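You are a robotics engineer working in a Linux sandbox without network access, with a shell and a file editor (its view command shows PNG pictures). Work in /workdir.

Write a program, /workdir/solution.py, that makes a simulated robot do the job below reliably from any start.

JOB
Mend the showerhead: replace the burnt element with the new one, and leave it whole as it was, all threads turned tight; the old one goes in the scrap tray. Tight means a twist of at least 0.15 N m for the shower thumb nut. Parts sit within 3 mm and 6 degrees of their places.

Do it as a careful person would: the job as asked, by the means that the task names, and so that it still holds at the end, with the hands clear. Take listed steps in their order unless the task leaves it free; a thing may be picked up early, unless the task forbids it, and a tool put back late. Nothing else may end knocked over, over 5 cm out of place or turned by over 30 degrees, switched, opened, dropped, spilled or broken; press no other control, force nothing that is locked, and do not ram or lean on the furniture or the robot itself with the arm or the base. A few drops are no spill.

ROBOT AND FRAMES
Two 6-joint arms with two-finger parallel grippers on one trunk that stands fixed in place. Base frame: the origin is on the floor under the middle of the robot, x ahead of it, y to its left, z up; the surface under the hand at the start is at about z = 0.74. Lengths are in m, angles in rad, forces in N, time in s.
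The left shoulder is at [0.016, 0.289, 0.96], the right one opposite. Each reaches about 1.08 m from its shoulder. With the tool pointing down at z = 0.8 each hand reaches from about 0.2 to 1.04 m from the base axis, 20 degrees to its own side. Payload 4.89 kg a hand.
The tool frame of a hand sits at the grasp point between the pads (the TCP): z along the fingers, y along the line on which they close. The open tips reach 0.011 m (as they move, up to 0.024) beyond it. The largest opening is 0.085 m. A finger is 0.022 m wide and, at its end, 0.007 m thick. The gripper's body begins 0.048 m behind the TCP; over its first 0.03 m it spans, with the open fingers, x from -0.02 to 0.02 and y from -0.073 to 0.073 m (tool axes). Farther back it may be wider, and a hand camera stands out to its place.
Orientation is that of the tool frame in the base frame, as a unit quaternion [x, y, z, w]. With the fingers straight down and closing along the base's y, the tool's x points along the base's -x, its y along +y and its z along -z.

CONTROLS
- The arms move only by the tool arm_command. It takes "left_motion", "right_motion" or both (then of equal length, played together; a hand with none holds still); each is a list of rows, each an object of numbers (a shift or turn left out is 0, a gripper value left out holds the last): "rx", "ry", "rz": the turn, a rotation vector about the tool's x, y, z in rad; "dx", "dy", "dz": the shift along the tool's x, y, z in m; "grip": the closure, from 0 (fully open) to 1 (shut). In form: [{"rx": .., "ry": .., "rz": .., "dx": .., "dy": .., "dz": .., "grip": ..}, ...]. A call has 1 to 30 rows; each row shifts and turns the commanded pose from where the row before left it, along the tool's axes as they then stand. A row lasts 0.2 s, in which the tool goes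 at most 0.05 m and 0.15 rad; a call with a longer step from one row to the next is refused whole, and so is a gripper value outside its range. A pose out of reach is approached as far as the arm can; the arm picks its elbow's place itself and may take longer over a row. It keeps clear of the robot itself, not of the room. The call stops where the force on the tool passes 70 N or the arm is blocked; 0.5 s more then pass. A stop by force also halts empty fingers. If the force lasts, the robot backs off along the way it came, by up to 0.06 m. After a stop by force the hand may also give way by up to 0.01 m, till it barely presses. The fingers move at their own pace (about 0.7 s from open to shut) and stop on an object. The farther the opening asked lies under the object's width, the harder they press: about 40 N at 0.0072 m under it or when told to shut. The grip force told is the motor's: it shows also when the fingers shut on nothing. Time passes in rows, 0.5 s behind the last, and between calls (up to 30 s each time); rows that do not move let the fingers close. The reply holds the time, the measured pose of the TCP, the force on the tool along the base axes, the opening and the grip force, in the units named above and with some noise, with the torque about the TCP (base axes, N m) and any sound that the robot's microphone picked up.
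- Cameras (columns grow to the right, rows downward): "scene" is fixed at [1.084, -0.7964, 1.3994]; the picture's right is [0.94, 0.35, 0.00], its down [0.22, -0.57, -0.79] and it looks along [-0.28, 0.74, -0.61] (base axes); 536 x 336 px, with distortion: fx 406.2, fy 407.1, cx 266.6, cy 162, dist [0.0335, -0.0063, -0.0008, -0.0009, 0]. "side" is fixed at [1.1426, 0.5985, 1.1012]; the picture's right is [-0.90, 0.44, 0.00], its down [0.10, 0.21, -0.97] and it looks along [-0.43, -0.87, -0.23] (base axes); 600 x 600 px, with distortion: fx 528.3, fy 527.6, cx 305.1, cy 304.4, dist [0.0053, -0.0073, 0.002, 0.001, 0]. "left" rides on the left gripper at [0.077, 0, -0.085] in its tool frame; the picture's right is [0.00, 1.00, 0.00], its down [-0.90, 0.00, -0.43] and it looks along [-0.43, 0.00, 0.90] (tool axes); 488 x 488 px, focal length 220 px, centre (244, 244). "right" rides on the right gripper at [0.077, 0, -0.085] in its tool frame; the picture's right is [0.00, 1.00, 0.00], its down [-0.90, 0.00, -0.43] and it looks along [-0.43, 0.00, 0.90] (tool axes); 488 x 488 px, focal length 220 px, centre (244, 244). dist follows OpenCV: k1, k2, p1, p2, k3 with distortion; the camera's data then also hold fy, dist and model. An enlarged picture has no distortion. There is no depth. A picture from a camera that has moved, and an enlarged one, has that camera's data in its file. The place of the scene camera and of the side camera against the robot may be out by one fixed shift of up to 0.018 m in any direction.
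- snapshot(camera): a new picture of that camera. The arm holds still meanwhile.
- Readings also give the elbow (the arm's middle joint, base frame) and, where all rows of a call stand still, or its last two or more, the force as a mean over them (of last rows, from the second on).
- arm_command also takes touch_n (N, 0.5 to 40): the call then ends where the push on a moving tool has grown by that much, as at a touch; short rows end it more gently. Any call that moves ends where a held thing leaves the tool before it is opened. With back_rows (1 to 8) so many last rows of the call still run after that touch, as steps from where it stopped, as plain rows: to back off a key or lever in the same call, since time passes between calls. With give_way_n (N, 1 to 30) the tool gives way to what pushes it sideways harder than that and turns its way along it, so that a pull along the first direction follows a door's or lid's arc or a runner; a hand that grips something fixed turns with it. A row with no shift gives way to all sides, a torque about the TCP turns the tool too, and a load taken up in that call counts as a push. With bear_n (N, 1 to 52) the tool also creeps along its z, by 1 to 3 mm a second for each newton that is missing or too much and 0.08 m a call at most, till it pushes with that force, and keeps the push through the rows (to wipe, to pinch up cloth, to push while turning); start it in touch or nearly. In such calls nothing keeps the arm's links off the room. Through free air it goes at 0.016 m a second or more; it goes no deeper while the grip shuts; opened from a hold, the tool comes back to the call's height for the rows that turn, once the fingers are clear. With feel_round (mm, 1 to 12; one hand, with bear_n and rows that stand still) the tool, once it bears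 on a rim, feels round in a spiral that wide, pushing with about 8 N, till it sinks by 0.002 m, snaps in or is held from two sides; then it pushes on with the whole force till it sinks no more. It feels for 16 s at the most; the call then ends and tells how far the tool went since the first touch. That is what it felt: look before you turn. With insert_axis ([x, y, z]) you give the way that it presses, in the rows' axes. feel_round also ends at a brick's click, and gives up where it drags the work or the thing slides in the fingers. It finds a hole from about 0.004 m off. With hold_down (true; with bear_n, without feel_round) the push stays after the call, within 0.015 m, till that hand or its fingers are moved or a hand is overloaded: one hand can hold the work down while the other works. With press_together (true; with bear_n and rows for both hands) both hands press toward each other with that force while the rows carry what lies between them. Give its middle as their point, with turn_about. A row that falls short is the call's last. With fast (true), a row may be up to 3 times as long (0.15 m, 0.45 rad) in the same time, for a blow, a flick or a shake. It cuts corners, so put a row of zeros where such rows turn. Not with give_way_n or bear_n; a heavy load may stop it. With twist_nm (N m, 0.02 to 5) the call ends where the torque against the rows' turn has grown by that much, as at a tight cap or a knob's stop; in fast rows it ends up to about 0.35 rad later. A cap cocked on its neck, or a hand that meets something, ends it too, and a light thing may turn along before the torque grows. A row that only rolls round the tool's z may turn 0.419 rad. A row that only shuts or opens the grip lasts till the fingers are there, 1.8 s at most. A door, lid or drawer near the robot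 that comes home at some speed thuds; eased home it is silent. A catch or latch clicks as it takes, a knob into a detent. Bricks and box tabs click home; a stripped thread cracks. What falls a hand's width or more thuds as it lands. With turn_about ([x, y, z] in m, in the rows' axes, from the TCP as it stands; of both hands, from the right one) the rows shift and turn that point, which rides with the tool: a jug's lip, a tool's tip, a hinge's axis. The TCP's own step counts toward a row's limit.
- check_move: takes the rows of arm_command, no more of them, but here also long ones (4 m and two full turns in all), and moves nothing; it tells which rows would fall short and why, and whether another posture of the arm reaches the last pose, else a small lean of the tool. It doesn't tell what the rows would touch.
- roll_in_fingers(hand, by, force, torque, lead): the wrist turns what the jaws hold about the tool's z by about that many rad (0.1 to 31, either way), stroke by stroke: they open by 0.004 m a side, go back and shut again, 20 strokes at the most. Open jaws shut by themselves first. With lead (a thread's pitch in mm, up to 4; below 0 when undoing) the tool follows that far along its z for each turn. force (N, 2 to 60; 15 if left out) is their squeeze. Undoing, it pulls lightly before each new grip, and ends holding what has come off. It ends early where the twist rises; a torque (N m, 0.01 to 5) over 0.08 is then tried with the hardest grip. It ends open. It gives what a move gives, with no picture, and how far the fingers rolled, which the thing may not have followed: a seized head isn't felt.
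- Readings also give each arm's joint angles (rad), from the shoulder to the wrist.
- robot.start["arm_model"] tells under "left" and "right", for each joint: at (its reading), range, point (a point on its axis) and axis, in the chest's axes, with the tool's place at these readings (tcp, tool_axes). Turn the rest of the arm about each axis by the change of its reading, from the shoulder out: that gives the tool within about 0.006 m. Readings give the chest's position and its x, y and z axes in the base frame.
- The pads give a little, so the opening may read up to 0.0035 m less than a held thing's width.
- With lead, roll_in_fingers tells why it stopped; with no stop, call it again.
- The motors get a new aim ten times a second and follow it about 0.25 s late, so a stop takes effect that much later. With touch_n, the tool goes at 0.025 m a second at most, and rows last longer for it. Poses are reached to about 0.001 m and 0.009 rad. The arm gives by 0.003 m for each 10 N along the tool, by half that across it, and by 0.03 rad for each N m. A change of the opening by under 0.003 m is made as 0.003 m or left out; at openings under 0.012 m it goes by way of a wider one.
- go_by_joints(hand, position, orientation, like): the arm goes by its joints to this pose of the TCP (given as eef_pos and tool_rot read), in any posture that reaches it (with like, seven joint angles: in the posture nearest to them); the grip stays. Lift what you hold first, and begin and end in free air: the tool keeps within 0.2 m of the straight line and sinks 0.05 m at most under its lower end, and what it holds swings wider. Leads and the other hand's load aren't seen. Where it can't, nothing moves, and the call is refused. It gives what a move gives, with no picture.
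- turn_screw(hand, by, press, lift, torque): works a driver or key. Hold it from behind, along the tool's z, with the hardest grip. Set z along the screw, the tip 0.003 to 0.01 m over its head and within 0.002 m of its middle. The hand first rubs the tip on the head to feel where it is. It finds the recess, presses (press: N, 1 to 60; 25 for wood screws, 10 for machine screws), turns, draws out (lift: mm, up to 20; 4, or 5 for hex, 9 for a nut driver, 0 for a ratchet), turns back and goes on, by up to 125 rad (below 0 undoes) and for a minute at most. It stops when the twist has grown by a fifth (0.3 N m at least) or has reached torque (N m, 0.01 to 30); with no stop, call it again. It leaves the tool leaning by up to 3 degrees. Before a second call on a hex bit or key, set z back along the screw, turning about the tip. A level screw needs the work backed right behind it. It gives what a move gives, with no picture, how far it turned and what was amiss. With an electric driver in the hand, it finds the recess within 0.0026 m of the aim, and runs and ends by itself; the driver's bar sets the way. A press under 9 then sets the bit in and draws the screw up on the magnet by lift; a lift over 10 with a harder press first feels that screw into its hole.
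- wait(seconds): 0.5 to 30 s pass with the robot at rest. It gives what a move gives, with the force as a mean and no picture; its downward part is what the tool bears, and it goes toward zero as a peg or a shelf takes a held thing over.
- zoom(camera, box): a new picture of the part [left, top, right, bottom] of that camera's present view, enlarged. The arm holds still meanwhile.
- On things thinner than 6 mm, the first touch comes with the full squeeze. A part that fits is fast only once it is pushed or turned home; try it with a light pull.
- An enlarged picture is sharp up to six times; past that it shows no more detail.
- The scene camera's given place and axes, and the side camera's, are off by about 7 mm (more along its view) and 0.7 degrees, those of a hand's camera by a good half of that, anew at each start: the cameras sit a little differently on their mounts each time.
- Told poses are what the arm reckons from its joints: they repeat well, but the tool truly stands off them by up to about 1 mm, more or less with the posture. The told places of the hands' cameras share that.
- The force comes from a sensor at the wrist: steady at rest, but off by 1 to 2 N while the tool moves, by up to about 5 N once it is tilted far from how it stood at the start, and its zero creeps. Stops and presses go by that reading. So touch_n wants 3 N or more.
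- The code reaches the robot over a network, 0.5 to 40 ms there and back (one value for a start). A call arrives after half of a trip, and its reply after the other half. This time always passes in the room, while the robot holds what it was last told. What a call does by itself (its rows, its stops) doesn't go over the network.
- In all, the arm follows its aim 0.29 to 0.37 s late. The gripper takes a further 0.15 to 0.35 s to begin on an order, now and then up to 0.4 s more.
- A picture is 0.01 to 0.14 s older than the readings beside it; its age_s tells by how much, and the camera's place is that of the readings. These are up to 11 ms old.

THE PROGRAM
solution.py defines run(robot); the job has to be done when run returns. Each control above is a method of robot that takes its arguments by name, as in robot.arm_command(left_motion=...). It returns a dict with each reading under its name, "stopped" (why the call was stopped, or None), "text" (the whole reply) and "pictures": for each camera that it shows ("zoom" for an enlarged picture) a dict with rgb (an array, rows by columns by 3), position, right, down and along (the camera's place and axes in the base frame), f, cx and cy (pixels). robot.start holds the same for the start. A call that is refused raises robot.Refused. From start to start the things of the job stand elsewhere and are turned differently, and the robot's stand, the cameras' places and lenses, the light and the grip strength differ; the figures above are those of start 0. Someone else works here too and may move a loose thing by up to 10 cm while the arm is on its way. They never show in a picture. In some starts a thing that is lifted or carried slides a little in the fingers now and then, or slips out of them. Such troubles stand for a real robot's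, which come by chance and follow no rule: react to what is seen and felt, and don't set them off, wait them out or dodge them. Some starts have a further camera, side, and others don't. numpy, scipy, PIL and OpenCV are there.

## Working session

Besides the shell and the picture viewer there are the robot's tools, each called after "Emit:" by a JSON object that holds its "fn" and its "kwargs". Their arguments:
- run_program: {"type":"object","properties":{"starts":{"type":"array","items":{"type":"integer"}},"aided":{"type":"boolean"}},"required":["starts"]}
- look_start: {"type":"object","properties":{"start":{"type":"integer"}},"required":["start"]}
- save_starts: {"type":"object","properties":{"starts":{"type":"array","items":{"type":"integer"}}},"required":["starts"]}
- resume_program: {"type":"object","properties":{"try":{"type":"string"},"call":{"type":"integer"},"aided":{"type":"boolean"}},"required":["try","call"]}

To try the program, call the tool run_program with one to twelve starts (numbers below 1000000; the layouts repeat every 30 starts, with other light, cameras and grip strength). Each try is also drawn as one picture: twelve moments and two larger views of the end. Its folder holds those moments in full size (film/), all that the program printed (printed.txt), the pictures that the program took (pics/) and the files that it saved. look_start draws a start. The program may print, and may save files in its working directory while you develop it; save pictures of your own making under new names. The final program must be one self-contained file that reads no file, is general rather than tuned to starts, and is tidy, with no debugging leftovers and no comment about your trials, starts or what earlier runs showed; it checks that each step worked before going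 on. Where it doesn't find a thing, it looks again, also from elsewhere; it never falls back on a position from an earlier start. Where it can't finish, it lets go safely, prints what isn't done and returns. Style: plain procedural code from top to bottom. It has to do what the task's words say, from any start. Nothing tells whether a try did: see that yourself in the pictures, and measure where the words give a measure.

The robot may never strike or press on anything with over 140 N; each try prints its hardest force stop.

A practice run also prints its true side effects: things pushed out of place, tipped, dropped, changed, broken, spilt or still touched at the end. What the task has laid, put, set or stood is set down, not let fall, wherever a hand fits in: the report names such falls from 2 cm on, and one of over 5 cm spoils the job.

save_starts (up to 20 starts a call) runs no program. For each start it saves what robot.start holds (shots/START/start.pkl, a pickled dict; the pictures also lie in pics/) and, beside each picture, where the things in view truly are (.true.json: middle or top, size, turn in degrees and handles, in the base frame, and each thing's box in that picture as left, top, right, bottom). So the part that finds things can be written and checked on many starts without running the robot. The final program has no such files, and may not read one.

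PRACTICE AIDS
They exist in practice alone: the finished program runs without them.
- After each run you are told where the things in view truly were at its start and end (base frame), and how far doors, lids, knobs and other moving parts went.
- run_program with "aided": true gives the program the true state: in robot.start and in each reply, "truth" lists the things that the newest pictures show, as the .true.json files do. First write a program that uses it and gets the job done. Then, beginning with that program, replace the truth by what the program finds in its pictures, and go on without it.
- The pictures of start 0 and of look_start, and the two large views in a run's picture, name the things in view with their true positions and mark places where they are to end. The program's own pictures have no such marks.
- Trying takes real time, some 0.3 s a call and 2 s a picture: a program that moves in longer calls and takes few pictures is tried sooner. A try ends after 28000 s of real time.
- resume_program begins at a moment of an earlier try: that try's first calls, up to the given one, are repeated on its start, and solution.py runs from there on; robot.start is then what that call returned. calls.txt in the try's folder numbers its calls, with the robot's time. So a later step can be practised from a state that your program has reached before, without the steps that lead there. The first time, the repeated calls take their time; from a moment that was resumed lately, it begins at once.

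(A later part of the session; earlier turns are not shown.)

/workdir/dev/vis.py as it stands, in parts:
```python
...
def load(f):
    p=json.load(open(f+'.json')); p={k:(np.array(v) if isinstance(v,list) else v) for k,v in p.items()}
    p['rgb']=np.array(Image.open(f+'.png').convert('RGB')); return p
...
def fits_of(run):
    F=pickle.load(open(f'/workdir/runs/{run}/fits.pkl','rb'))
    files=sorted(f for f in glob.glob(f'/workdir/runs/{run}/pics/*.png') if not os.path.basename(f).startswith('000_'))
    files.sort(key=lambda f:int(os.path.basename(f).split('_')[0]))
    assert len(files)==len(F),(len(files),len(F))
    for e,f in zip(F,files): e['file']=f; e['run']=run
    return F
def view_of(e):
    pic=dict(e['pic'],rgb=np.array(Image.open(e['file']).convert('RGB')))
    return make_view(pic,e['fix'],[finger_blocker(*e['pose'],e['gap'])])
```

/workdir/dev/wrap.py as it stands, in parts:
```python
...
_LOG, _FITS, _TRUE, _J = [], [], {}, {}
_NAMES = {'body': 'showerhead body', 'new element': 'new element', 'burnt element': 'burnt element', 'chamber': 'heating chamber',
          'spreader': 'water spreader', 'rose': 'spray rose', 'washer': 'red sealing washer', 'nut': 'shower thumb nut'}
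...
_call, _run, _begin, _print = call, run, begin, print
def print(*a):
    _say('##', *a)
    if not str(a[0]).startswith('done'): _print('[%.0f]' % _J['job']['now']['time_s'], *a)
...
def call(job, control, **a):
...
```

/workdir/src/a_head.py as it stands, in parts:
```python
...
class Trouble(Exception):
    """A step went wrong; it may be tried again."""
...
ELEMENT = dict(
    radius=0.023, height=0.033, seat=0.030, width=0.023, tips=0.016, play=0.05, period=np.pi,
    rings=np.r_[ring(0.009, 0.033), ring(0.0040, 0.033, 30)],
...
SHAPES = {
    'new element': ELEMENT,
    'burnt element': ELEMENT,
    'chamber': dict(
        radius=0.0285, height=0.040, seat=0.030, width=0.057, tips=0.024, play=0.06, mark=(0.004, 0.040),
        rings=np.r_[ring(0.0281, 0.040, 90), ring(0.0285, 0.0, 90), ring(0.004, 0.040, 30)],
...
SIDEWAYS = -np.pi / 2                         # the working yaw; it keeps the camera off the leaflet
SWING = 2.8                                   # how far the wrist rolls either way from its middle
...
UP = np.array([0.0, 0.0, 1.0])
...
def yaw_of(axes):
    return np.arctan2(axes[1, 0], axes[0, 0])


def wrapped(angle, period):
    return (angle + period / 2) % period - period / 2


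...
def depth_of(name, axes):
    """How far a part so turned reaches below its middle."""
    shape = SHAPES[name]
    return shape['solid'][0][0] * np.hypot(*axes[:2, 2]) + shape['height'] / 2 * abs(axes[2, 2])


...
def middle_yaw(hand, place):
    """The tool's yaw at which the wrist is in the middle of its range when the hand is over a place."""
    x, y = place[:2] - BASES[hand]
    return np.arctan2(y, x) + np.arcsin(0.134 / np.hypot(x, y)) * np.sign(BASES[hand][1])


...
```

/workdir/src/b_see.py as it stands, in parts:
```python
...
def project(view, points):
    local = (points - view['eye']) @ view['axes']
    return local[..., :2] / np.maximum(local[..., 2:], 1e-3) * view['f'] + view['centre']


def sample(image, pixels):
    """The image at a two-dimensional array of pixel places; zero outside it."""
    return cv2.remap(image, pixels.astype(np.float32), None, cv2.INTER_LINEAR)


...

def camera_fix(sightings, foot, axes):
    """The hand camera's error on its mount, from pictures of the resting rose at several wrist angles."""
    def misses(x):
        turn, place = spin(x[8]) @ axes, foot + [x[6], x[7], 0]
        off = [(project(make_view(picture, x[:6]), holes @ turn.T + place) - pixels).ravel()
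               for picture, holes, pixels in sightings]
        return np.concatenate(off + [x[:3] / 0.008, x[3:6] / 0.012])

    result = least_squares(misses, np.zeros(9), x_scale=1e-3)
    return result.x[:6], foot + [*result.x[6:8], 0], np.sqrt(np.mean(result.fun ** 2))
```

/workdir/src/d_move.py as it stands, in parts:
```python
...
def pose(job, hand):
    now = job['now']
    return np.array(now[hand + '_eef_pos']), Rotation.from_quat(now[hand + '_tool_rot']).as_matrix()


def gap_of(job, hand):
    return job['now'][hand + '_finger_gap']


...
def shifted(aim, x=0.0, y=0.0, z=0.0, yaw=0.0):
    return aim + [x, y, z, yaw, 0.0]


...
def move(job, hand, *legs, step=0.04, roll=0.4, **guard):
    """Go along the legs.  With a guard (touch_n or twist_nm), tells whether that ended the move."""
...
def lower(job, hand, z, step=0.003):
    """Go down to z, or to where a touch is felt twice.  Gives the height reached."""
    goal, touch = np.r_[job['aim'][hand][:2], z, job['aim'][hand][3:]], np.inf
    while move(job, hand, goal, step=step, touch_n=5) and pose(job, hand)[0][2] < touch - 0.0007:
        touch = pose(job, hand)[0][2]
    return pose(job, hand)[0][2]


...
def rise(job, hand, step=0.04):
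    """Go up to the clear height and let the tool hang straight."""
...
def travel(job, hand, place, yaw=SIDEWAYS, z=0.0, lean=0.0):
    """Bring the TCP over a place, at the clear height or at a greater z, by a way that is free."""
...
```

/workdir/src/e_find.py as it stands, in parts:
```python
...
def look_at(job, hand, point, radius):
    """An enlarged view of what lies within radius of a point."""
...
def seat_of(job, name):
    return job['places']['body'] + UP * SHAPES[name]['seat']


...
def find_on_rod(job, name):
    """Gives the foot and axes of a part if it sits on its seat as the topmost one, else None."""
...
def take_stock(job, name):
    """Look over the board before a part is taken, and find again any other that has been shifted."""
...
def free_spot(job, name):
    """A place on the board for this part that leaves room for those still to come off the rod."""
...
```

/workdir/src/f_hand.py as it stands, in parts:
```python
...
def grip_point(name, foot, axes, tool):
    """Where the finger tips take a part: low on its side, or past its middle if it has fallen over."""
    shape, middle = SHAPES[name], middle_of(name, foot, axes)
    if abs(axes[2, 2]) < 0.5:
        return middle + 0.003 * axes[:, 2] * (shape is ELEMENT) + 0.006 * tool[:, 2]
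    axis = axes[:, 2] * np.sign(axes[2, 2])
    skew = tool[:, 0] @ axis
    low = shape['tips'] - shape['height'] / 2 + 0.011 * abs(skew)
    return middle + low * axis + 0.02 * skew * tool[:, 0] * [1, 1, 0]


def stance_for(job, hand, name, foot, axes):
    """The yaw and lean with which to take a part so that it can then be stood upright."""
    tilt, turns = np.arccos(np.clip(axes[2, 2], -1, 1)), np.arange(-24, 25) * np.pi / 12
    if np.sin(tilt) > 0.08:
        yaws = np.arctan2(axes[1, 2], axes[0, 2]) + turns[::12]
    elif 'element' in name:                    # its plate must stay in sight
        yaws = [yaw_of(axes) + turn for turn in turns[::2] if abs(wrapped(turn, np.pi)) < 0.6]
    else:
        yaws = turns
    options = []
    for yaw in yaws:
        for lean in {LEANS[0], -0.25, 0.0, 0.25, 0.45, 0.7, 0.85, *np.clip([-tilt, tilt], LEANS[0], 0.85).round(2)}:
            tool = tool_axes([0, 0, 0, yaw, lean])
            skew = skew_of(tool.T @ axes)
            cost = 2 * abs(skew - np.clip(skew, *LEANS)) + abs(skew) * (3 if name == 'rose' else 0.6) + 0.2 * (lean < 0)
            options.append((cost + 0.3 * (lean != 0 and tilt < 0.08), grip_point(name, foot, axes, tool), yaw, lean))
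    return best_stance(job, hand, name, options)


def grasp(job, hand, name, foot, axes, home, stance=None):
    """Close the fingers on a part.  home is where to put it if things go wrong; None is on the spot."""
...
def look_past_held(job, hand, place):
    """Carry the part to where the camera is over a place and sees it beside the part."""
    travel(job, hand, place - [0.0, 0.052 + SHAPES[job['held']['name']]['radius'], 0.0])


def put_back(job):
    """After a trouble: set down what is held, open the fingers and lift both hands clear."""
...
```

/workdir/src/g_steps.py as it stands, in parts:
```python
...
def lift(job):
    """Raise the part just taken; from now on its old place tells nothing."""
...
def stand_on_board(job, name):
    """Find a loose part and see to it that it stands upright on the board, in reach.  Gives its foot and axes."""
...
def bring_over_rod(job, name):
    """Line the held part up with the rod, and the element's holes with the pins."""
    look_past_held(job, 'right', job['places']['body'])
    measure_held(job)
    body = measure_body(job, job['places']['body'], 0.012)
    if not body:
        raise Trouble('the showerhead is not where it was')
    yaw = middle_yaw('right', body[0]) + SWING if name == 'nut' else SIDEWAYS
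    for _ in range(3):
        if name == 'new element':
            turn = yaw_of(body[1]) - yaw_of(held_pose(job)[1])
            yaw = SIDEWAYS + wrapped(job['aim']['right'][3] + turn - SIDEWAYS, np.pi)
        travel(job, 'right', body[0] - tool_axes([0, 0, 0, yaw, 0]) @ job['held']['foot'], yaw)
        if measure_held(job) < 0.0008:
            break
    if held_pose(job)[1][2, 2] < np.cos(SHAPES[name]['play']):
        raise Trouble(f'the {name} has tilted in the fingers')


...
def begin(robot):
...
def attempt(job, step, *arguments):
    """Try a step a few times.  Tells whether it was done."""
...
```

View /workdir/m.png

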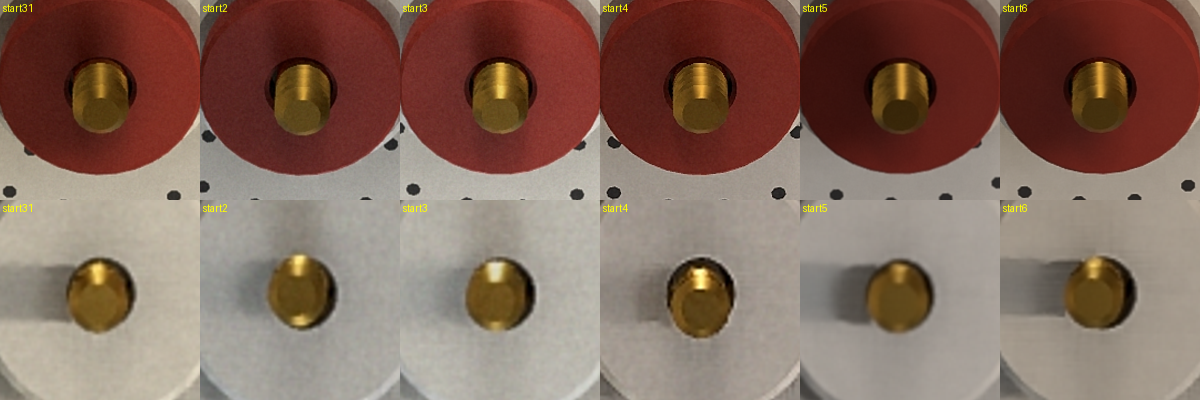

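```bash
cd /workdir; export PYTHONPATH=$PYTHONPATH:/workdir:/workdir/dev; cat > dev/ed.py <<'EOF'
def sub(p,a,b):
    p='/workdir/'+p; s=open(p).read(); assert s.count(a)==1,(p,a,s.count(a)); open(p,'w').write(s.replace(a,b))
def cut(p,a,b,new):
    p='/workdir/'+p; s=open(p).read(); i=s.index(a); j=s.index(b,i) if b else len(s); open(p,'w').write(s[:i]+new+s[j:])
EOF
python3 - <<'EOF'
from ed import *
sub('src/b_see.py','''def camera_fix(''','''def rod_tip(view, body):
    """The foot of the brass rod, from its end that stands out of the rose, or None."""
    steps = np.arange(-0.006, 0.006, 0.0001)
    points = body + np.stack(np.meshgrid(steps, steps, [0.105]), -1)[:, :, 0]
    shade = np.log(sample(cv2.GaussianBlur(view['rgb'], (0, 0), 1.0), project(view, points)) + 20)
    yellow = shade[..., 1] - shade[..., 2]
    brass = yellow > np.percentile(yellow, (30, 90)).mean()
    return np.r_[points[brass].mean(0)[:2], body[2]] if points[brass].std(0).max() < 0.0023 else None


def camera_fix(''')
cut('src/f_hand.py',"    axis = axes[:, 2] * np.sign(axes[2, 2])","\n\ndef stance_for",'''    axis, low = axes[:, 2] * np.sign(axes[2, 2]), shape['tips'] - shape['height'] / 2
    if shape['tips'] < 0.003:                  # a flat part is taken as deep as its support allows
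        axis, low = UP, max(shape['tips'] - depth_of(name, axes), -0.007)
    skew = tool[:, 0] @ axis
    aside = np.clip(0.02 * skew, -0.009, 0.009)
    return middle + aside * tool[:, 0] + (low + (0.011 - abs(aside)) * abs(skew)) * axis
''')
sub('src/f_hand.py','''    elif 'element' in name:                    # its plate must stay in sight
        yaws = [yaw_of(axes) + turn for turn in turns[::2] if abs(wrapped(turn, np.pi)) < 0.6]
''','''    elif 'element' in name:                    # by the flats of its coil, with its plate in sight
        yaws = yaw_of(axes) + np.r_[turns[::12] - np.pi / 8, turns[::12] + np.pi / 8]
''')
sub('src/a_head.py',"seat=0.030, width=0.023, tips=0.016","seat=0.030, width=0.0225, tips=0.016")
EOF
cat > dev/t_tip.py <<'EOF'
from vis import *
for r in sorted(os.path.basename(d) for d in glob.glob('runs/02[023]_*')):
    F=fits_of(r); out=[]
    for e in F:
        if e['fits'] and e['fits'][0]['name']=='rose' and (.015<e['gap']<.021 or .027<e['gap']<.031) and e['fits'][0]['result'][0][2]<e['level']+.035 and e['pose'][0][2]<.92 and e['fits'][0]['result'][2]>.45:
            b=np.r_[e['fits'][0]['result'][0][:2],e['level']]; t=rod_tip(view_of(e),b); out.append('%s%s'%('W' if e['gap']<.022 else 'N',None if t is None else ((t-b)[:2]*1e3).round(1)))
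    print(r,*out)
EOF
python3 dev/t_tip.py
```

```text
020_start30 W[-0.1  0.2] N[0.2 0. ]
020_start31
020_start33 W[-0.2  0.2] N[-0.1 -0.3]
020_start35 W[0.  0.6]
020_start38 W[-0.3  0.7] N[-0.5  0.3]
020_start41 W[-0.5  0.4]
020_start43 W[0.1 0.7] N[ 0.8 -0.1]
020_start44 W[0.3 0. ] N[ 0.6 -0.3]
020_start45 W[-0.4  0.4] N[-0.8 -0.4]
020_start46 W[-0.4  0.6] N[-0.6  0.3]
020_start47 W[-0.1  0.3] N[0.1 0.1]
020_start48 W[-0.4  0.3] N[-0.7 -0.1]
022_start2
022_start31
022_start35 W[0.1 0.5] N[-0.   0.3]
022_start41 W[0.  0.5] N[-0. -0.]
023_start2 W[-0.1  0.8] N[-0.6  0.8]
023_start3 W[-0.3  0.3] N[-0.5 -0. ]
023_start31 W[-0.2  0.5] N[-0.6 -0.1]
023_start4 W[-0.1  0. ] N[ 0.1 -0.5]
023_start5 W[-0.3  0.3] N[-0.5 -0.1]
023_start6 W[-0.4  0.7]
```

```bash
cd /workdir; export PYTHONPATH=$PYTHONPATH:/workdir:/workdir/dev; python3 - <<'EOF'
from ed import *
sub('src/f_hand.py','''    travel(job, hand, place - [0.0, 0.052 + SHAPES[job['held']['name']]['radius'], 0.0])''','''    travel(job, hand, place - [0.0, max(0.052 + SHAPES[job['held']['name']]['radius'], 0.077), 0.0])''')
sub('src/g_steps.py','''    yaw = middle_yaw('right', body[0]) + SWING if name == 'nut' else SIDEWAYS
''','''    rod = body[0]
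    if 'rose' in job['fitted']:                # the rose has some play on the rod
        rod = rod_tip(look_at(job, 'right', rod + 0.105 * UP, 0.01), rod)
    if rod is None:
        raise Trouble("the rod's tip is not seen")
    yaw = middle_yaw('right', rod) + SWING if name == 'nut' else SIDEWAYS
''')
sub('src/g_steps.py',"travel(job, 'right', body[0] - tool_axes","travel(job, 'right', rod - tool_axes")
EOF
cat > dev/x_washer.py <<'EOF'

def _run(robot):
    job = begin(robot); name = 'washer'; W = _NAMES[name]
    rng = np.random.default_rng(int(robot.start['pictures']['right']['rgb'].astype(int).sum()))
    attempt(job, calibrate); attempt(job, take_off, 'nut'); take_stock(job, name); spot = free_spot(job, name)
    for k in range(15):
        way = 'ABC'[k % 3]; off = np.array([(1.3, 0), (-1.3, 0), (0, 1.3), (0, -1.3), (0, 0)][k // 3]) * rng.choice([1, 1.4])
        try:
            found = find_on_rod(job, name)
            if not found:
                take_stock(job, name); found = stand_on_board(job, name)
            grasp(job, 'right', name, *found, spot); lift(job); bring_over_rod(job, name)
            move(job, 'right', shifted(job['aim']['right'], *off / 1e3)); aim = job['aim']['right'].copy()
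            z = seat_of(job, name)[2] + job['held']['foot'][2]
            got = lower(job, 'right', z - 0.001); err = (pose(job, 'right')[0] - aim[:3])[:2] * 1e3 + off; g = gap_of(job, 'right'); got2 = got
            job['held'] = None
            if way == 'B': move(job, 'right', 0.0245); got2 = lower(job, 'right', z + 0.001, step=0.002)
            if way == 'C': move(job, 'right', 0.022); got2 = lower(job, 'right', z - 0.001, step=0.002)
            move(job, 'right', 0.041); rise(job, 'right'); call(job, 'snapshot', camera='right'); t = _TRUE.get(W)
            _print('W', way, off, err, 'land %.1f %.1f gap %.1f' % ((got - z) * 1e3, (got2 - z) * 1e3, g * 1e3), 'tilt', t and t['tilt'], t and t['foot_top_z'][0])
        except Trouble as e:
            _print(str(e)[:80]); put_back(job)
EOF
dev/build.sh dev dev/x_washer.py
```

```text
1476 solution.py
```

Emit:
{"fn": "run_program", "kwargs": {"starts": [6,41,8,9,10,12], "aided": true}}

```text
start 6: the program ran to its end; ended at 5332 s after 2881 calls; force stops 0; side effects: none; picture: runs/024_start6/film.png
truly, at the start (base frame, m): showerhead body middle [0.867, -0.078, 0.802], turned 114.0 degrees; new element middle [0.747, -0.158, 0.764], turned -106.0 degrees; spray rose middle [0.882, -0.111, 0.814], turned 114.0 degrees; red sealing washer middle [0.882, -0.111, 0.848], turned 114.0 degrees; shower thumb nut middle [0.882, -0.111, 0.859], turned 114.0 degrees; shower scrap top [0.693, 0.198, 0.752], turned 91.0 degrees; showerhead leaflet middle [0.5, -0.099, 0.873], turned 90.0 degrees; scrap tray middle [0.693, 0.198, 0.759], turned 91.0 degrees
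truly, at the end (base frame, m): showerhead body middle [0.867, -0.077, 0.802], turned 115.0 degrees; new element middle [0.747, -0.158, 0.764], turned -106.0 degrees; spray rose middle [0.883, -0.11, 0.814], turned 115.0 degrees; red sealing washer middle [0.881, -0.111, 0.855], turned -148.0 degrees; shower thumb nut middle [0.696, -0.236, 0.756], turned -22.0 degrees; shower scrap top [0.693, 0.198, 0.752], turned 91.0 degrees; repair board middle [0.784, -0.09, 0.744], turned 91.0 degrees; showerhead leaflet middle [0.5, -0.099, 0.873], turned 90.0 degrees
W A [1.8 0. ] [ 1.5 -0.1] land 10.3 10.3 gap 21.7 tilt 44 0.843
W B [1.8 0. ] [ 1.7 -0.1] land 9.9 0.7 gap 17.5 tilt 90 0.842
W C [1.3 0. ] [1.6 0.1] land 9.4 -0.4 gap 17.5 tilt 45 0.843
W A [-1.3  0. ] [-1.2 -0.2] land 9.9 9.9 gap 17.5 tilt 46 0.843
the washer was not found
the washer was not found
the washer was not found
the washer was not found
the washer was not found
the washer was not found
the washer was not found
the washer was not found
the washer was not found
the washer was not found
the washer was not found
end at 5331.9 calls 2881

start 41: the program ran to its end; ended at 5113 s after 2708 calls; force stops 0; side effects: none; picture: runs/024_start41/film.png
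truly, at the start (base frame, m): showerhead body middle [0.832, -0.113, 0.802], turned 95.0 degrees; new element middle [0.786, -0.303, 0.764], turned -17.0 degrees; spray rose middle [0.835, -0.149, 0.814], turned 95.0 degrees; red sealing washer middle [0.835, -0.149, 0.848], turned 95.0 degrees; shower thumb nut middle [0.835, -0.149, 0.859], turned 95.0 degrees; shower scrap top [0.688, 0.125, 0.752], turned 91.0 degrees; scrap tray middle [0.688, 0.125, 0.759], turned 91.0 degrees; showerhead leaflet middle [0.503, -0.15, 0.873], turned 90.0 degrees; repair board middle [0.78, -0.163, 0.744], turned 91.0 degrees
truly, at the end (base frame, m): showerhead body middle [0.833, -0.113, 0.802], turned 95.0 degrees; new element middle [0.786, -0.303, 0.764], turned -17.0 degrees; spray rose middle [0.836, -0.149, 0.814], turned 95.0 degrees; red sealing washer middle [0.834, -0.15, 0.855], turned -160.0 degrees; shower thumb nut middle [0.708, -0.354, 0.756], turned -39.0 degrees; shower scrap top [0.688, 0.125, 0.752], turned 91.0 degrees; repair board middle [0.78, -0.163, 0.744], turned 91.0 degrees; showerhead leaflet middle [0.503, -0.15, 0.873], turned 90.0 degrees; scrap tray middle [0.688, 0.125, 0.759], turned 91.0 degrees
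W A [1.3 0. ] [1.4 0.2] land 9.9 9.9 gap 22.8 tilt 45 0.844
W B [1.3 0. ] [1.5 0.4] land 9.9 0.5 gap 17.5 tilt 46 0.843
W C [1.3 0. ] [1.3 0.4] land 9.3 -0.4 gap 17.5 tilt 41 0.845
W A [-1.8  0. ] [-1.8  0.1] land 9.8 9.8 gap 17.5 tilt 40 0.845
the washer was not found
the washer was not found
the washer was not found
the washer was not found
the washer was not found
the washer was not found
the washer was not found
the washer was not found
the washer was not found
the washer was not found
the washer was not found
end at 5112.5 calls 2708

start 8: the program ran to its end; ended at 1166 s after 798 calls; force stops 0; side effects: none; picture: runs/024_start8/film.png
truly, at the start (base frame, m): showerhead body middle [0.852, -0.162, 0.802], turned 66.0 degrees; new element middle [0.719, -0.24, 0.764], turned 81.0 degrees; spray rose middle [0.837, -0.196, 0.814], turned 66.0 degrees; red sealing washer middle [0.837, -0.196, 0.848], turned 66.0 degrees; shower thumb nut middle [0.837, -0.196, 0.859], turned 66.0 degrees; shower scrap top [0.696, 0.038, 0.752], turned 90.0 degrees; showerhead leaflet middle [0.503, -0.25, 0.873], turned 90.0 degrees; scrap tray middle [0.696, 0.038, 0.759], turned 90.0 degrees; repair board middle [0.781, -0.252, 0.744], turned 90.0 degrees
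truly, at the end (base frame, m): showerhead body middle [0.852, -0.163, 0.802], turned 64.0 degrees; new element middle [0.719, -0.24, 0.764], turned 81.0 degrees; heating chamber middle [0.836, -0.197, 0.798], turned 64.0 degrees; water spreader middle [0.835, -0.197, 0.822], turned 64.0 degrees; spray rose middle [0.836, -0.197, 0.814], turned 65.0 degrees; red sealing washer middle [0.836, -0.196, 0.848], turned -22.0 degrees; shower thumb nut middle [0.732, -0.489, 0.756], turned -66.0 degrees; shower scrap top [0.696, 0.038, 0.752], turned 90.0 degrees; repair board middle [0.781, -0.252, 0.744], turned 90.0 degrees; scrap tray middle [0.696, 0.038, 0.759], turned 90.0 degrees; showerhead leaflet middle [0.503, -0.25, 0.873], turned 90.0 degrees
W A [1.8 0. ] [ 1.3 -0.2] land 9.6 9.6 gap 21.2 tilt 0 0.846
W B [1.8 0. ] [ 1.4 -0.3] land 9.3 0.7 gap 21.2 tilt 0 0.846
W C [1.3 0. ] [1.  0.1] land 0.1 -0.2 gap 21.2 tilt 0 0.846
W A [-1.3  0. ] [-1.1 -0.2] land -0.3 -0.3 gap 21.2 tilt 0 0.846
W B [-1.3  0. ] [-1.  -0.6] land -0.1 1.8 gap 21.2 tilt 0 0.846
W C [-1.3  0. ] [-1.3  0.1] land 10.3 -0.6 gap 21.2 tilt 45 0.843
W A [0.  1.3] [0.4 0.9] land 10.2 10.2 gap 17.7 tilt 44 0.843
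W B [0.  1.8] [0.4 1.7] land 0.8 1.2 gap 21.5 tilt 44 0.843
W C [0.  1.3] [0.1 1.6] land 0.7 -0.8 gap 21.5 tilt 48 0.843
W A [ 0.  -1.3] [-0.3 -1.3] land -0.1 -0.1 gap 18.0 tilt 46 0.843
W B [ 0.  -1.3] [-0.4 -0.4] land 5.0 1.3 gap 21.2 tilt 0 0.846
W C [ 0.  -1.8] [ 0.4 -2. ] land 10.4 -0.4 gap 21.2 tilt 45 0.843
the washer was not found
W B [0. 0.] [ 0.1 -0.5] land -0.1 0.4 gap 21.2 tilt 0 0.846
W C [0. 0.] [ 0. -0.] land -0.1 -0.6 gap 21.2 tilt 0 0.846
end at 1165.5 calls 798

start 9: the program ran to its end; ended at 810 s after 658 calls; force stops 0; side effects: none; picture: runs/024_start9/film.png
truly, at the start (base frame, m): showerhead body middle [0.746, -0.085, 0.802], turned 121.0 degrees; new element middle [0.705, -0.31, 0.764], turned -128.0 degrees; spray rose middle [0.765, -0.116, 0.814], turned 121.0 degrees; red sealing washer middle [0.765, -0.116, 0.848], turned 121.0 degrees; shower thumb nut middle [0.765, -0.116, 0.859], turned 121.0 degrees; shower scrap top [0.694, 0.157, 0.752], turned 91.0 degrees; showerhead leaflet middle [0.5, -0.175, 0.873], turned 89.0 degrees; repair board middle [0.786, -0.131, 0.744], turned 91.0 degrees; scrap tray middle [0.694, 0.157, 0.759], turned 91.0 degrees
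truly, at the end (base frame, m): showerhead body middle [0.747, -0.086, 0.802], turned 122.0 degrees; new element middle [0.706, -0.31, 0.764], turned -128.0 degrees; heating chamber middle [0.766, -0.117, 0.798], turned 122.0 degrees; water spreader middle [0.766, -0.117, 0.822], turned 122.0 degrees; spray rose middle [0.766, -0.117, 0.814], turned 122.0 degrees; red sealing washer middle [0.766, -0.115, 0.855], turned 14.0 degrees; shower thumb nut middle [0.689, -0.239, 0.756], turned -17.0 degrees; burnt element middle [0.766, -0.117, 0.794], turned 122.0 degrees; shower scrap top [0.694, 0.157, 0.752], turned 91.0 degrees; repair board middle [0.786, -0.131, 0.744], turned 91.0 degrees; showerhead leaflet middle [0.471, -0.172, 0.873], turned 91.0 degrees; scrap tray middle [0.694, 0.157, 0.759], turned 91.0 degrees
W A [1.8 0. ] [1.4 0. ] land 9.2 9.2 gap 22.1 tilt 0 0.846
W B [1.3 0. ] [1.1 0. ] land 9.0 1.4 gap 22.3 tilt 0 0.846
W C [1.8 0. ] [1.6 0.4] land 10.5 -0.6 gap 22.1 tilt 0 0.846
W A [-1.8  0. ] [-1.8 -0. ] land 10.4 10.4 gap 21.2 tilt 46 0.843
W B [-1.3  0. ] [-1.7  0.1] land 9.3 1.1 gap 17.7 tilt 51 0.843
W C [-1.3  0. ] [-1.4  0.4] land 10.3 -0.9 gap 17.3 tilt 50 0.843
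the washer is not between the fingers
W B [0.  1.3] [0.2 1.3] land 9.6 0.8 gap 17.3 tilt 24 0.845
W C [0.  1.8] [0.3 2. ] land 3.2 -0.5 gap 21.6 tilt 49 0.843
W A [ 0.  -1.3] [-0.  -0.5] land 4.2 4.2 gap 17.7 tilt 41 0.843
W B [ 0.  -1.8] [-0.2 -1.3] land -0.3 0.9 gap 21.6 tilt 38 0.844
W C [ 0.  -1.3] [-0.2 -0.6] land 0.0 -0.3 gap 21.6 tilt 34 0.844
W A [0. 0.] [0.7 0.1] land 2.0 2.0 gap 22.1 tilt 47 0.843
W B [0. 0.] [-0.   0.4] land -0.2 1.8 gap 21.6 tilt 45 0.843
W C [0. 0.] [0.4 0.3] land -0.1 -0.5 gap 21.6 tilt 43 0.843
end at 809.5 calls 658

start 10: the program ran to its end; ended at 1673 s after 1202 calls; force stops 0; side effects: none; picture: runs/024_start10/film.png
truly, at the start (base frame, m): showerhead body middle [0.855, -0.443, 0.802], turned 84.0 degrees; new element middle [0.73, -0.453, 0.764], turned 116.0 degrees; spray rose middle [0.851, -0.48, 0.814], turned 84.0 degrees; red sealing washer middle [0.851, -0.48, 0.848], turned 84.0 degrees; shower thumb nut middle [0.851, -0.48, 0.859], turned 84.0 degrees; shower scrap top [0.735, 0.04, 0.752], turned 90.0 degrees; showerhead leaflet middle [0.553, -0.25, 0.873], turned 90.0 degrees; scrap tray middle [0.735, 0.04, 0.759], turned 90.0 degrees; repair board middle [0.82, -0.25, 0.744], turned 90.0 degrees
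truly, at the end (base frame, m): showerhead body middle [0.855, -0.444, 0.802], turned 84.0 degrees; new element middle [0.73, -0.453, 0.764], turned 116.0 degrees; spray rose middle [0.85, -0.48, 0.814], turned 84.0 degrees; red sealing washer middle [0.853, -0.48, 0.856], turned 90.0 degrees; shower thumb nut middle [0.719, -0.564, 0.756], turned -31.0 degrees; shower scrap top [0.735, 0.04, 0.752], turned 90.0 degrees; repair board middle [0.82, -0.25, 0.744], turned 90.0 degrees; showerhead leaflet middle [0.555, -0.25, 0.873], turned 90.0 degrees
W A [1.8 0. ] [2.1 0.1] land 10.5 10.5 gap 22.8 tilt 48 0.843
go_by_joints was refused: it found no way there; nothing moved
go_by_joints was refused: it found no way there; nothing moved
go_by_joints was refused: it found no way there; nothing moved
go_by_joints was refused: it found no way there; nothing moved
go_by_joints was refused: it found no way there; nothing moved
go_by_joints was refused: it found no way there; nothing moved
go_by_joints was refused: it found no way there; nothing moved
go_by_joints was refused: it found no way there; nothing moved
go_by_joints was refused: it found no way there; nothing moved
go_by_joints was refused: it found no way there; nothing moved
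go_by_joints was refused: it found no way there; nothing moved
go_by_joints was refused: it found no way there; nothing moved
go_by_joints was refused: it found no way there; nothing moved
go_by_joints was refused: it found no way there; nothing moved
end at 1672.9 calls 1188

start 12: the program ran to its end; ended at 4612 s after 2448 calls; force stops 0; side effects: none; picture: runs/024_start12/film.png
truly, at the start (base frame, m): showerhead body middle [0.884, -0.11, 0.802], turned 125.0 degrees; new element middle [0.83, -0.35, 0.764], turned -57.0 degrees; spray rose middle [0.906, -0.141, 0.814], turned 125.0 degrees; red sealing washer middle [0.906, -0.141, 0.848], turned 125.0 degrees; shower thumb nut middle [0.906, -0.141, 0.859], turned 125.0 degrees; shower scrap top [0.74, 0.11, 0.752], turned 90.0 degrees; showerhead leaflet middle [0.55, -0.219, 0.873], turned 91.0 degrees; scrap tray middle [0.74, 0.11, 0.759], turned 90.0 degrees
truly, at the end (base frame, m): showerhead body middle [0.858, -0.119, 0.802], turned 126.0 degrees; new element middle [0.83, -0.35, 0.764], turned -57.0 degrees; spray rose middle [0.88, -0.15, 0.814], turned 126.0 degrees; red sealing washer middle [0.877, -0.149, 0.855], turned -165.0 degrees; shower thumb nut middle [0.906, -0.304, 0.756], turned -8.0 degrees; shower scrap top [0.74, 0.11, 0.752], turned 90.0 degrees; repair board middle [0.825, -0.18, 0.744], turned 90.0 degrees; showerhead leaflet middle [0.55, -0.219, 0.873], turned 91.0 degrees; scrap tray middle [0.74, 0.11, 0.759], turned 90.0 degrees
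W A [1.8 0. ] [1.8 0.2] land 10.1 10.1 gap 22.4 tilt 36 0.845
the washer is not between the fingers
W C [1.3 0. ] [1.4 0.5] land 9.3 -0.9 gap 17.2 tilt 40 0.844
W A [-1.8  0. ] [-1.   0.5] land 4.6 4.6 gap 21.6 tilt 47 0.846
W B [-1.3  0. ] [-1.4  0.2] land 9.5 0.6 gap 18.4 tilt 46 0.843
the washer was not found
the washer was not found
the washer was not found
the washer was not found
the washer was not found
the washer was not found
the washer was not found
the washer was not found
the washer was not found
the washer was not found
end at 4612.3 calls 2448
```

```bash
cd /workdir; grep "fit washer\|anyhow\|likeness\|##" runs/024_start9/log.txt | awk '!/err \[.*-9[0-9]\.[0-9]\]/' | cut -c1-150 | tail -42; echo; grep -m6 -A1 "anyhow" runs/024_start6/log.txt | cut -c1-130;  grep -m5 -A1 "anyhow" runs/024_start41/log.txt | cut -c1-130; grep -m1 -B8 "refused" runs/024_start10/log.txt | cut -c1-170
```

```text
 142.7 c83   fit washer q 0.86 [ 766.4 -117.1  846.1] moved [ 0.1 -0.4 -0. ] yaw 6.7 tilt 0.0 err [ 0.4 -0.1  0.1] yaw 122 tilt 0 t 0.1
 161.6 c104   fit washer q 0.82 [ 765.8 -116.6  846.1] moved [-1.2  0.4  0. ] yaw -0.0 tilt 0.0 err [ 0.8 -0.6  0.1] yaw 123 tilt 0 t 0.1
 182.5 c127   fit washer q 0.83 [ 766.9 -117.3  846.1] moved [ 0.2 -0.3 -0. ] yaw 0.4 tilt 0.0 err [ 0.9 -1.3  0.1] yaw 118 tilt 0 t 0.1
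 203.7 c150   fit washer q 0.79 [ 767.3 -117.1  846.1] moved [ 0.3 -0.3 -0. ] yaw 3.0 tilt 0.0 err [ 0.3 -1.1  0.1] yaw 112 tilt 0 t 0.1
 221.5 c171   fit washer q 0.35 [ 768.4 -115.7  846.1] moved [0.9 1.  0. ] yaw 0.0 tilt 0.0 err [4.4 0.3 3.1] yaw 103 tilt 46 t 0.1
 295.1 c229   anyhow washer q 0.58 mid [ 764.2 -116.4  856.5] tilt 48 err [ 0.2 -0.4  0.5] tilt 46 t 9
 295.1    likeness 0.92
 342.4 c251   fit washer q 0.85 [775.1  49.7 748.1] moved [ 1.1 -0.2 -0. ] yaw 6.5 tilt 0.0 err [ 1.1 -0.3  0.1] yaw -150 tilt 0 t 0.2
 366.3 c274   fit washer q 0.29 [ 766.4 -114.3  846.1] moved [-1.   2.7 -0. ] yaw 3.6 tilt 0.0 err [2.4 2.7 3.1] yaw -146 tilt 51 t 0.1
 436.3 c332   anyhow washer q 0.59 mid [ 764.  -117.4  856.7] tilt 52 err [ 0.  -0.4  0.7] tilt 51 t 8
 436.3    likeness 0.39
 476.9 c355   fit washer q 0.83 [774.4  49.3 748.1] moved [ 0.5 -0.8 -0. ] yaw -5.8 tilt 0.0 err [ 1.4 -0.7  0.1] yaw 113 tilt 0 t 0.2
 501.0 c378   fit washer q 0.38 [ 766.7 -114.5  846.1] moved [-0.9  2.7  0. ] yaw 0.8 tilt 0.0 err [2.7 2.5 3.1] yaw 105 tilt 50 t 0.1
 575.8 c436   anyhow washer q 0.58 mid [ 764.5 -117.4  856.3] tilt 55 err [ 0.5 -0.4  0.3] tilt 50 t 8
 575.8    likeness 0.36
 616.8 c459   fit washer q 0.88 [774.1  47.3 748.1] moved [ 0.4 -0.7  0. ] yaw 1.0 tilt 0.0 err [ 1.1 -0.7  0.1] yaw 22 tilt 0 t 0.2
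 628.4 c470   fit washer q 0.31 [ 767.9 -116.1  846.1] moved [0.3 1.  0. ] yaw 0.0 tilt 0.0 err [  56.9 -187.1   98.1] yaw 22 tilt 0 t 0.1
 638.0 c477   fit washer q 0.14 [781.4  48.9 748.1] moved [7.3 1.6 0. ] yaw 2.3 tilt 0.0 err [ 70.4 -22.1   0.1] yaw 22 tilt 0 t 0.2
 647.3 c484   fit washer q 0.85 [712.4  70.3 748.1] moved [ 3.7  1.  -0. ] yaw -7.4 tilt 0.0 err [ 1.4 -0.7  0.1] yaw 22 tilt 0 t 0.2
 671.9 c507   fit washer q 0.55 [ 766.6 -119.7  846.1] moved [-0.9 -2.5 -0. ] yaw 1.4 tilt 0.0 err [ 0.6 -3.7  1.1] yaw 19 tilt 24 t 0.1
 693.1 c530   fit washer q 0.61 [ 766.8 -114.   846.1] moved [-0.6  3.1  0. ] yaw 0.1 tilt 0.0 err [ 0.8 -2.   3.1] yaw 11 tilt 49 t 0.1
 711.9 c551   fit washer q 0.55 [ 767.3 -118.3  846.1] moved [-0.1 -1.2  0. ] yaw -0.0 tilt 0.0 err [ 1.3 -3.3  3.1] yaw 14 tilt 41 t 0.1
 731.3 c573   fit washer q 0.54 [ 766.8 -117.5  846.1] moved [ 0.4 -0.4  0. ] yaw 0.0 tilt 0.0 err [ 0.8 -2.5  2.1] yaw 13 tilt 38 t 0.1
 752.2 c596   fit washer q 0.55 [ 767.4 -119.6  846.1] moved [ 0.5 -2.1  0. ] yaw 0.1 tilt 0.0 err [ 1.4 -3.6  2.1] yaw 13 tilt 34 t 0.1
 770.8 c617   fit washer q 0.63 [ 767.  -116.6  846.1] moved [0.3 1.  0. ] yaw 0.0 tilt 0.0 err [-0.  -1.6  3.1] yaw 11 tilt 47 t 0.1
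 790.7 c639   fit washer q 0.57 [ 766.8 -117.4  846.1] moved [0.2 0.1 0. ] yaw -0.1 tilt 0.0 err [ 0.8 -2.4  3.1] yaw 13 tilt 45 t 0.1

 239.6 c166   anyhow washer q 0.65 mid [ 884.8 -111.6  855. ] tilt 45 err [-0.2 -0.6  0. ] tilt 44 t 9
 239.6    likeness 0.83
--
 383.5 c278   anyhow washer q 0.61 mid [ 891.6 -112.4  856.4] tilt 90 err [ 0.6 -0.4 -0.6] tilt 90 t 8
 383.5    likeness 0.70
--
 528.6 c392   anyhow washer q 0.65 mid [ 884.7 -111.3  855.2] tilt 47 err [-0.3 -0.3  0.2] tilt 45 t 8
 528.6    likeness 0.73
--
 666.3 c502   anyhow washer q 0.66 mid [ 880.9 -111.5  855.6] tilt 48 err [-0.1 -0.5  0.6] tilt 46 t 8
 666.3    likeness 0.06
--
 684.1 c514   anyhow washer q 0.39 mid [ 747.5 -158.4  776.3] tilt 18 err [-133.5  -47.4  -78.7] tilt 46 t 20
 684.1    likeness 0.00
--
 713.9 c526   anyhow washer q 0.26 mid [728.9 236.8 779.5] tilt 71 err [-152.1  347.8  -75.5] tilt 46 t 19
 713.9    likeness 0.00
 238.3 c166   anyhow washer q 0.64 mid [ 838.4 -150.1  855.6] tilt 46 err [ 0.4 -0.1 -0.4] tilt 45 t 9
 238.3    likeness 0.81
--
 373.1 c267   anyhow washer q 0.60 mid [ 838.2 -149.5  855.3] tilt 47 err [ 0.2 -0.5  0.3] tilt 46 t 8
 373.1    likeness 0.73
--
 507.2 c368   anyhow washer q 0.57 mid [ 837.6 -149.3  854.7] tilt 46 err [-0.4 -0.3 -0.3] tilt 41 t 8
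 507.2    likeness 0.80
--
 650.6 c479   anyhow washer q 0.63 mid [ 835.  -149.9  854.8] tilt 43 err [ 1.   0.1 -0.2] tilt 40 t 8
 650.6    likeness 0.04
--
 668.5 c491   anyhow washer q 0.39 mid [ 787.6 -304.1  776.9] tilt 25 err [ -46.4 -154.1  -78.1] tilt 40 t 21
 668.5    likeness 0.00
```

```bash
cd /workdir; export PYTHONPATH=$PYTHONPATH:/workdir:/workdir/dev; python3 - <<'EOF'
import pickle
for r in ('024_start9','024_start10'):
  F=pickle.load(open(f'runs/{r}/fits.pkl','rb')); last=None
  for e in F:
    t=e['truth'].get('showerhead leaflet')
    if t and e['control']=='snapshot':
        if t['centre']!=last: print(r,'prev',globals().get('pn'),'now',e['n'],t['centre'],t['yaw']); last=t['centre']
        pn=e['n']
EOF
awk '{for(i=1;i<=NF;i++) if($i=="F"){s=$0; sub(/.*F \[/,"",s); sub(/\].*/,"",s); split(s,a," "); if (a[1]^2+a[2]^2>12) print}}' runs/024_start9/log.txt | cut -c1-150 | head
```

```text
024_start9 prev None now 5 [0.5, -0.175, 0.873] 89.0
024_start9 prev 233 now 271 [0.471, -0.172, 0.873] 91.0
024_start10 prev 658 now 5 [0.553, -0.25, 0.873] 90.0
024_start10 prev 325 now 336 [0.554, -0.25, 0.873] 90.0
024_start10 prev 951 now 962 [0.555, -0.25, 0.873] 90.0
  72.5 c47 arm 14 r [ 765.7 -116.4  879.4] [173.3  -0. ] F [-3.9  0.6  7.8] Mz -0.02 gap 0.0299 f 43.5
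```

```bash
cd /workdir; awk '$1>304 && $1<360' runs/024_start9/log.txt | cut -c1-150 | grep -v "go_ 0"; grep -m1 -B9 "found no way" runs/024_start10/log.txt | cut -c1-230; python3 - <<'EOF'
import pickle,glob,numpy as np,collections
S=collections.defaultdict(list)
for d in glob.glob('runs/02[0234]_*'):
    for e in pickle.load(open(d+'/fits.pkl','rb')):
        for f in e['fits']:
            N={'chamber':'heating chamber','spreader':'water spreader','rose':'spray rose','washer':'red sealing washer','nut':'shower thumb nut'}.get(f['name'],f['name'])
            t=e['truth'].get(N)
            if not t or e['pose'][0][2]>.904 and f['guess'][0][2]>.86: continue
            good=t['tilt']<3 and np.linalg.norm(f['result'][0]-np.r_[t['centre'][:2],t['foot_top_z'][0]])<.003
            S[f['name'],'rod' if f['guess'][0][2]>.76 else 'board',good].append(f['result'][2])
for k in sorted(S): print(k,len(S[k]),np.round(np.sort(S[k])[:4] if k[2] else np.sort(S[k])[-4:],2))
EOF
```

```text
 304.5 c230 arm 1 r [ 647.2 -193.7  957.7] [-90.2  -0.2] F [0.6 0.2 0.4] Mz 0.0 gap 0.0851 f 0.1
 307.5 c231 arm 12 r [ 759.6 -150.  1158.3] [-0.2 -0.2] F [ 0.1  0.1 -0.4] Mz 0.0 gap 0.0851 f 0.0
 310.3 c234 arm 1 r [ 759.5 -149.9 1158.3] [ 0.2 -0.2] F [-0.2 -0.5 -0.3] Mz 0.0 gap 0.0412 f 0.1
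 316.7 c235 arm 28 r [ 752.4 -114.6  940.7] [171.4  47.5] F [1.  0.5 0.1] Mz -0.17 gap 0.0412 f 0.0
 318.4 c237 arm 1 r [ 752.4 -114.8  910.4] [171.3  47.6] F [0.8 0.3 0.6] Mz -0.12 gap 0.0412 f 0.1 the right forearm leant on something, up to 6 N
 320.6 c238 arm 8 touch_n r [ 752.8 -114.8  874. ] [171.3  47.6] F [0.9 0.6 0.6] Mz -0.13 gap 0.0412 f 0.0 the right forearm leant on something, up to
 322.1 c239 arm 1 r [ 752.8 -114.8  873.9] [171.3  47.5] F [0.7 0.5 0.2] Mz -0.12 gap 0.0223 f 42.8 the right forearm leant on something, up to 4 N
 323.7 c240 arm 5 r [ 752.9 -114.9  940.3] [171.3  47.5] F [ 0.5  0.5 -0.2] Mz -0.15 gap 0.0223 f 42.4
 325.6 c241 arm 6 r [628.6 -97.1 940.8] [171.5  -0.2] F [ 0.3 -0.2 -0.1] Mz -0.02 gap 0.0223 f 42.8
 332.3 c242 arm 30 r [761.5  41.5 907. ] [-66.    0.1] F [ 0.  -0.2  0.1] Mz -0.01 gap 0.0223 f 43.0
 333.5 c243 arm 3 r [774.4  54.9 903.6] [-89.9  -0.1] F [ 0.  -0.1  0.2] Mz -0.01 gap 0.0223 f 42.9
 335.6 c245 arm 3 r [774.3  55.4 788.8] [-89.8  -0.1] F [-0.1  0.1  0.6] Mz 0.02 gap 0.0223 f 43.0
 337.8 c246 arm 9 touch_n r [774.2  55.1 772.8] [-89.8  -0.1] F [ 0.4 -0.1  1. ] Mz 0.02 gap 0.0223 f 43.1 stopped in row 8 (right hand): the force on
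 338.9 c247 arm 4 touch_n r [774.1  55.  772.8] [-89.8  -0.1] F [ 0.2 -0.1  1.3] Mz 0.02 gap 0.0223 f 43.3 stopped in row 3 (right hand): the force on
 340.1 c248 arm 1 r [774.1  55.  772.8] [-89.8  -0.1] F [0.5 0.  0.7] Mz 0.02 gap 0.0407 f 0.1
 341.6 c249 arm 4 r [773.8  54.7 902.6] [-89.8  -0.1] F [ 0.4  0.  -0.5] Mz -0.02 gap 0.0407 f 0.1
 342.4 c251   fit washer q 0.85 [775.1  49.7 748.1] moved [ 1.1 -0.2 -0. ] yaw 6.5 tilt 0.0 err [ 1.1 -0.3  0.1] yaw -150 tilt 0 t 0.2
 343.7 c252 arm 1 r [773.9  49.8 903. ] [-89.8  -0.1] F [-0.2  0.   0.1] Mz 0.01 gap 0.0407 f 0.1
 346.0 c254 arm 4 r [775.1  49.5 779.2] [-89.8  -0.1] F [ 0.  -0.3  0.5] Mz 0.0 gap 0.0407 f 0.1
 347.0 c255 arm 2 touch_n r [775.1  49.5 772.7] [-89.8  -0.1] F [0.2 0.2 0.2] Mz 0.0 gap 0.0407 f 0.0
 348.5 c256 arm 1 r [775.1  49.5 773. ] [-89.8  -0.1] F [-0.1  0.   0.5] Mz 0.01 gap 0.0179 f 43.1
 350.9 c257 arm 9 r [775.4  49.6 903. ] [-89.8  -0.1] F [ 0.1 -0.3 -0.2] Mz -0.02 gap 0.0179 f 42.7
 353.0 c258 arm 7 r [ 767.6 -193.9  903. ] [-89.8  -0.1] F [0.2 0.4 0.2] Mz 0.02 gap 0.0179 f 42.9
 353.8 c260   fit rose q 1.00 [ 767.4 -116.9  782.1] moved [-0.1 -0.1  0. ] yaw -12.7 tilt 0.0 err [0.4 0.1 0.1] yaw 122 tilt 0 t 0.0
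 355.0 c262 arm 2 r [ 767.  -117.   902.9] [-89.8  -0.1] F [ 0.1 -0.5  0.1] Mz 0.0 gap 0.0177 f 42.9
 356.6 c264 arm 1 r [ 765.6 -116.8  903.1] [-89.8  -0.1] F [ 0.2 -0.4 -0.3] Mz 0.0 gap 0.0177 f 42.9
 359.4 c265 arm 12 touch_n r [ 765.  -117.1  880.3] [-89.8  -0.1] F [ 0.  -0.4  1.2] Mz 0.01 gap 0.0177 f 42.9 stopped in row 11 (right hand): the for
('burnt element', 'board', np.False_) 1 [0.67]
('burnt element', 'board', np.True_) 19 [0.65 0.65 0.69 0.7 ]
('burnt element', 'rod', np.True_) 21 [0.52 0.57 0.58 0.59]
('chamber', 'board', np.True_) 42 [0.45 0.53 0.53 0.58]
('chamber', 'rod', np.False_) 1 [0.15]
('chamber', 'rod', np.True_) 40 [0.63 0.65 0.67 0.68]
('new element', 'board', np.False_) 62 [0.28 0.29 0.3  0.31]
('new element', 'board', np.True_) 34 [0.47 0.49 0.5  0.54]
('new element', 'rod', np.True_) 19 [0.63 0.64 0.65 0.65]
('nut', 'board', False) 21 [0.25 0.25 0.25 0.27]
('nut', 'board', np.True_) 45 [0.54 0.61 0.61 0.63]
('nut', 'rod', False) 3 [0.15 0.18 0.19]
('nut', 'rod', np.True_) 82 [0.49 0.53 0.56 0.57]
('rose', 'board', np.False_) 1 [0.06]
('rose', 'board', np.True_) 46 [0.96 0.96 0.97 0.97]
('rose', 'rod', np.False_) 148 [0.99 0.99 0.99 1.  ]
('rose', 'rod', np.True_) 366 [0.78 0.78 0.79 0.81]
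('spreader', 'board', np.True_) 40 [0.78 0.79 0.82 0.83]
('spreader', 'rod', np.True_) 80 [0.79 0.8  0.8  0.81]
('washer', 'board', False) 719 [0.79 0.79 0.8  0.8 ]
('washer', 'board', np.True_) 60 [0.79 0.79 0.8  0.83]
('washer', 'rod', False) 80 [0.57 0.58 0.61 0.63]
('washer', 'rod', np.True_) 55 [0.77 0.79 0.8  0.8 ]
```

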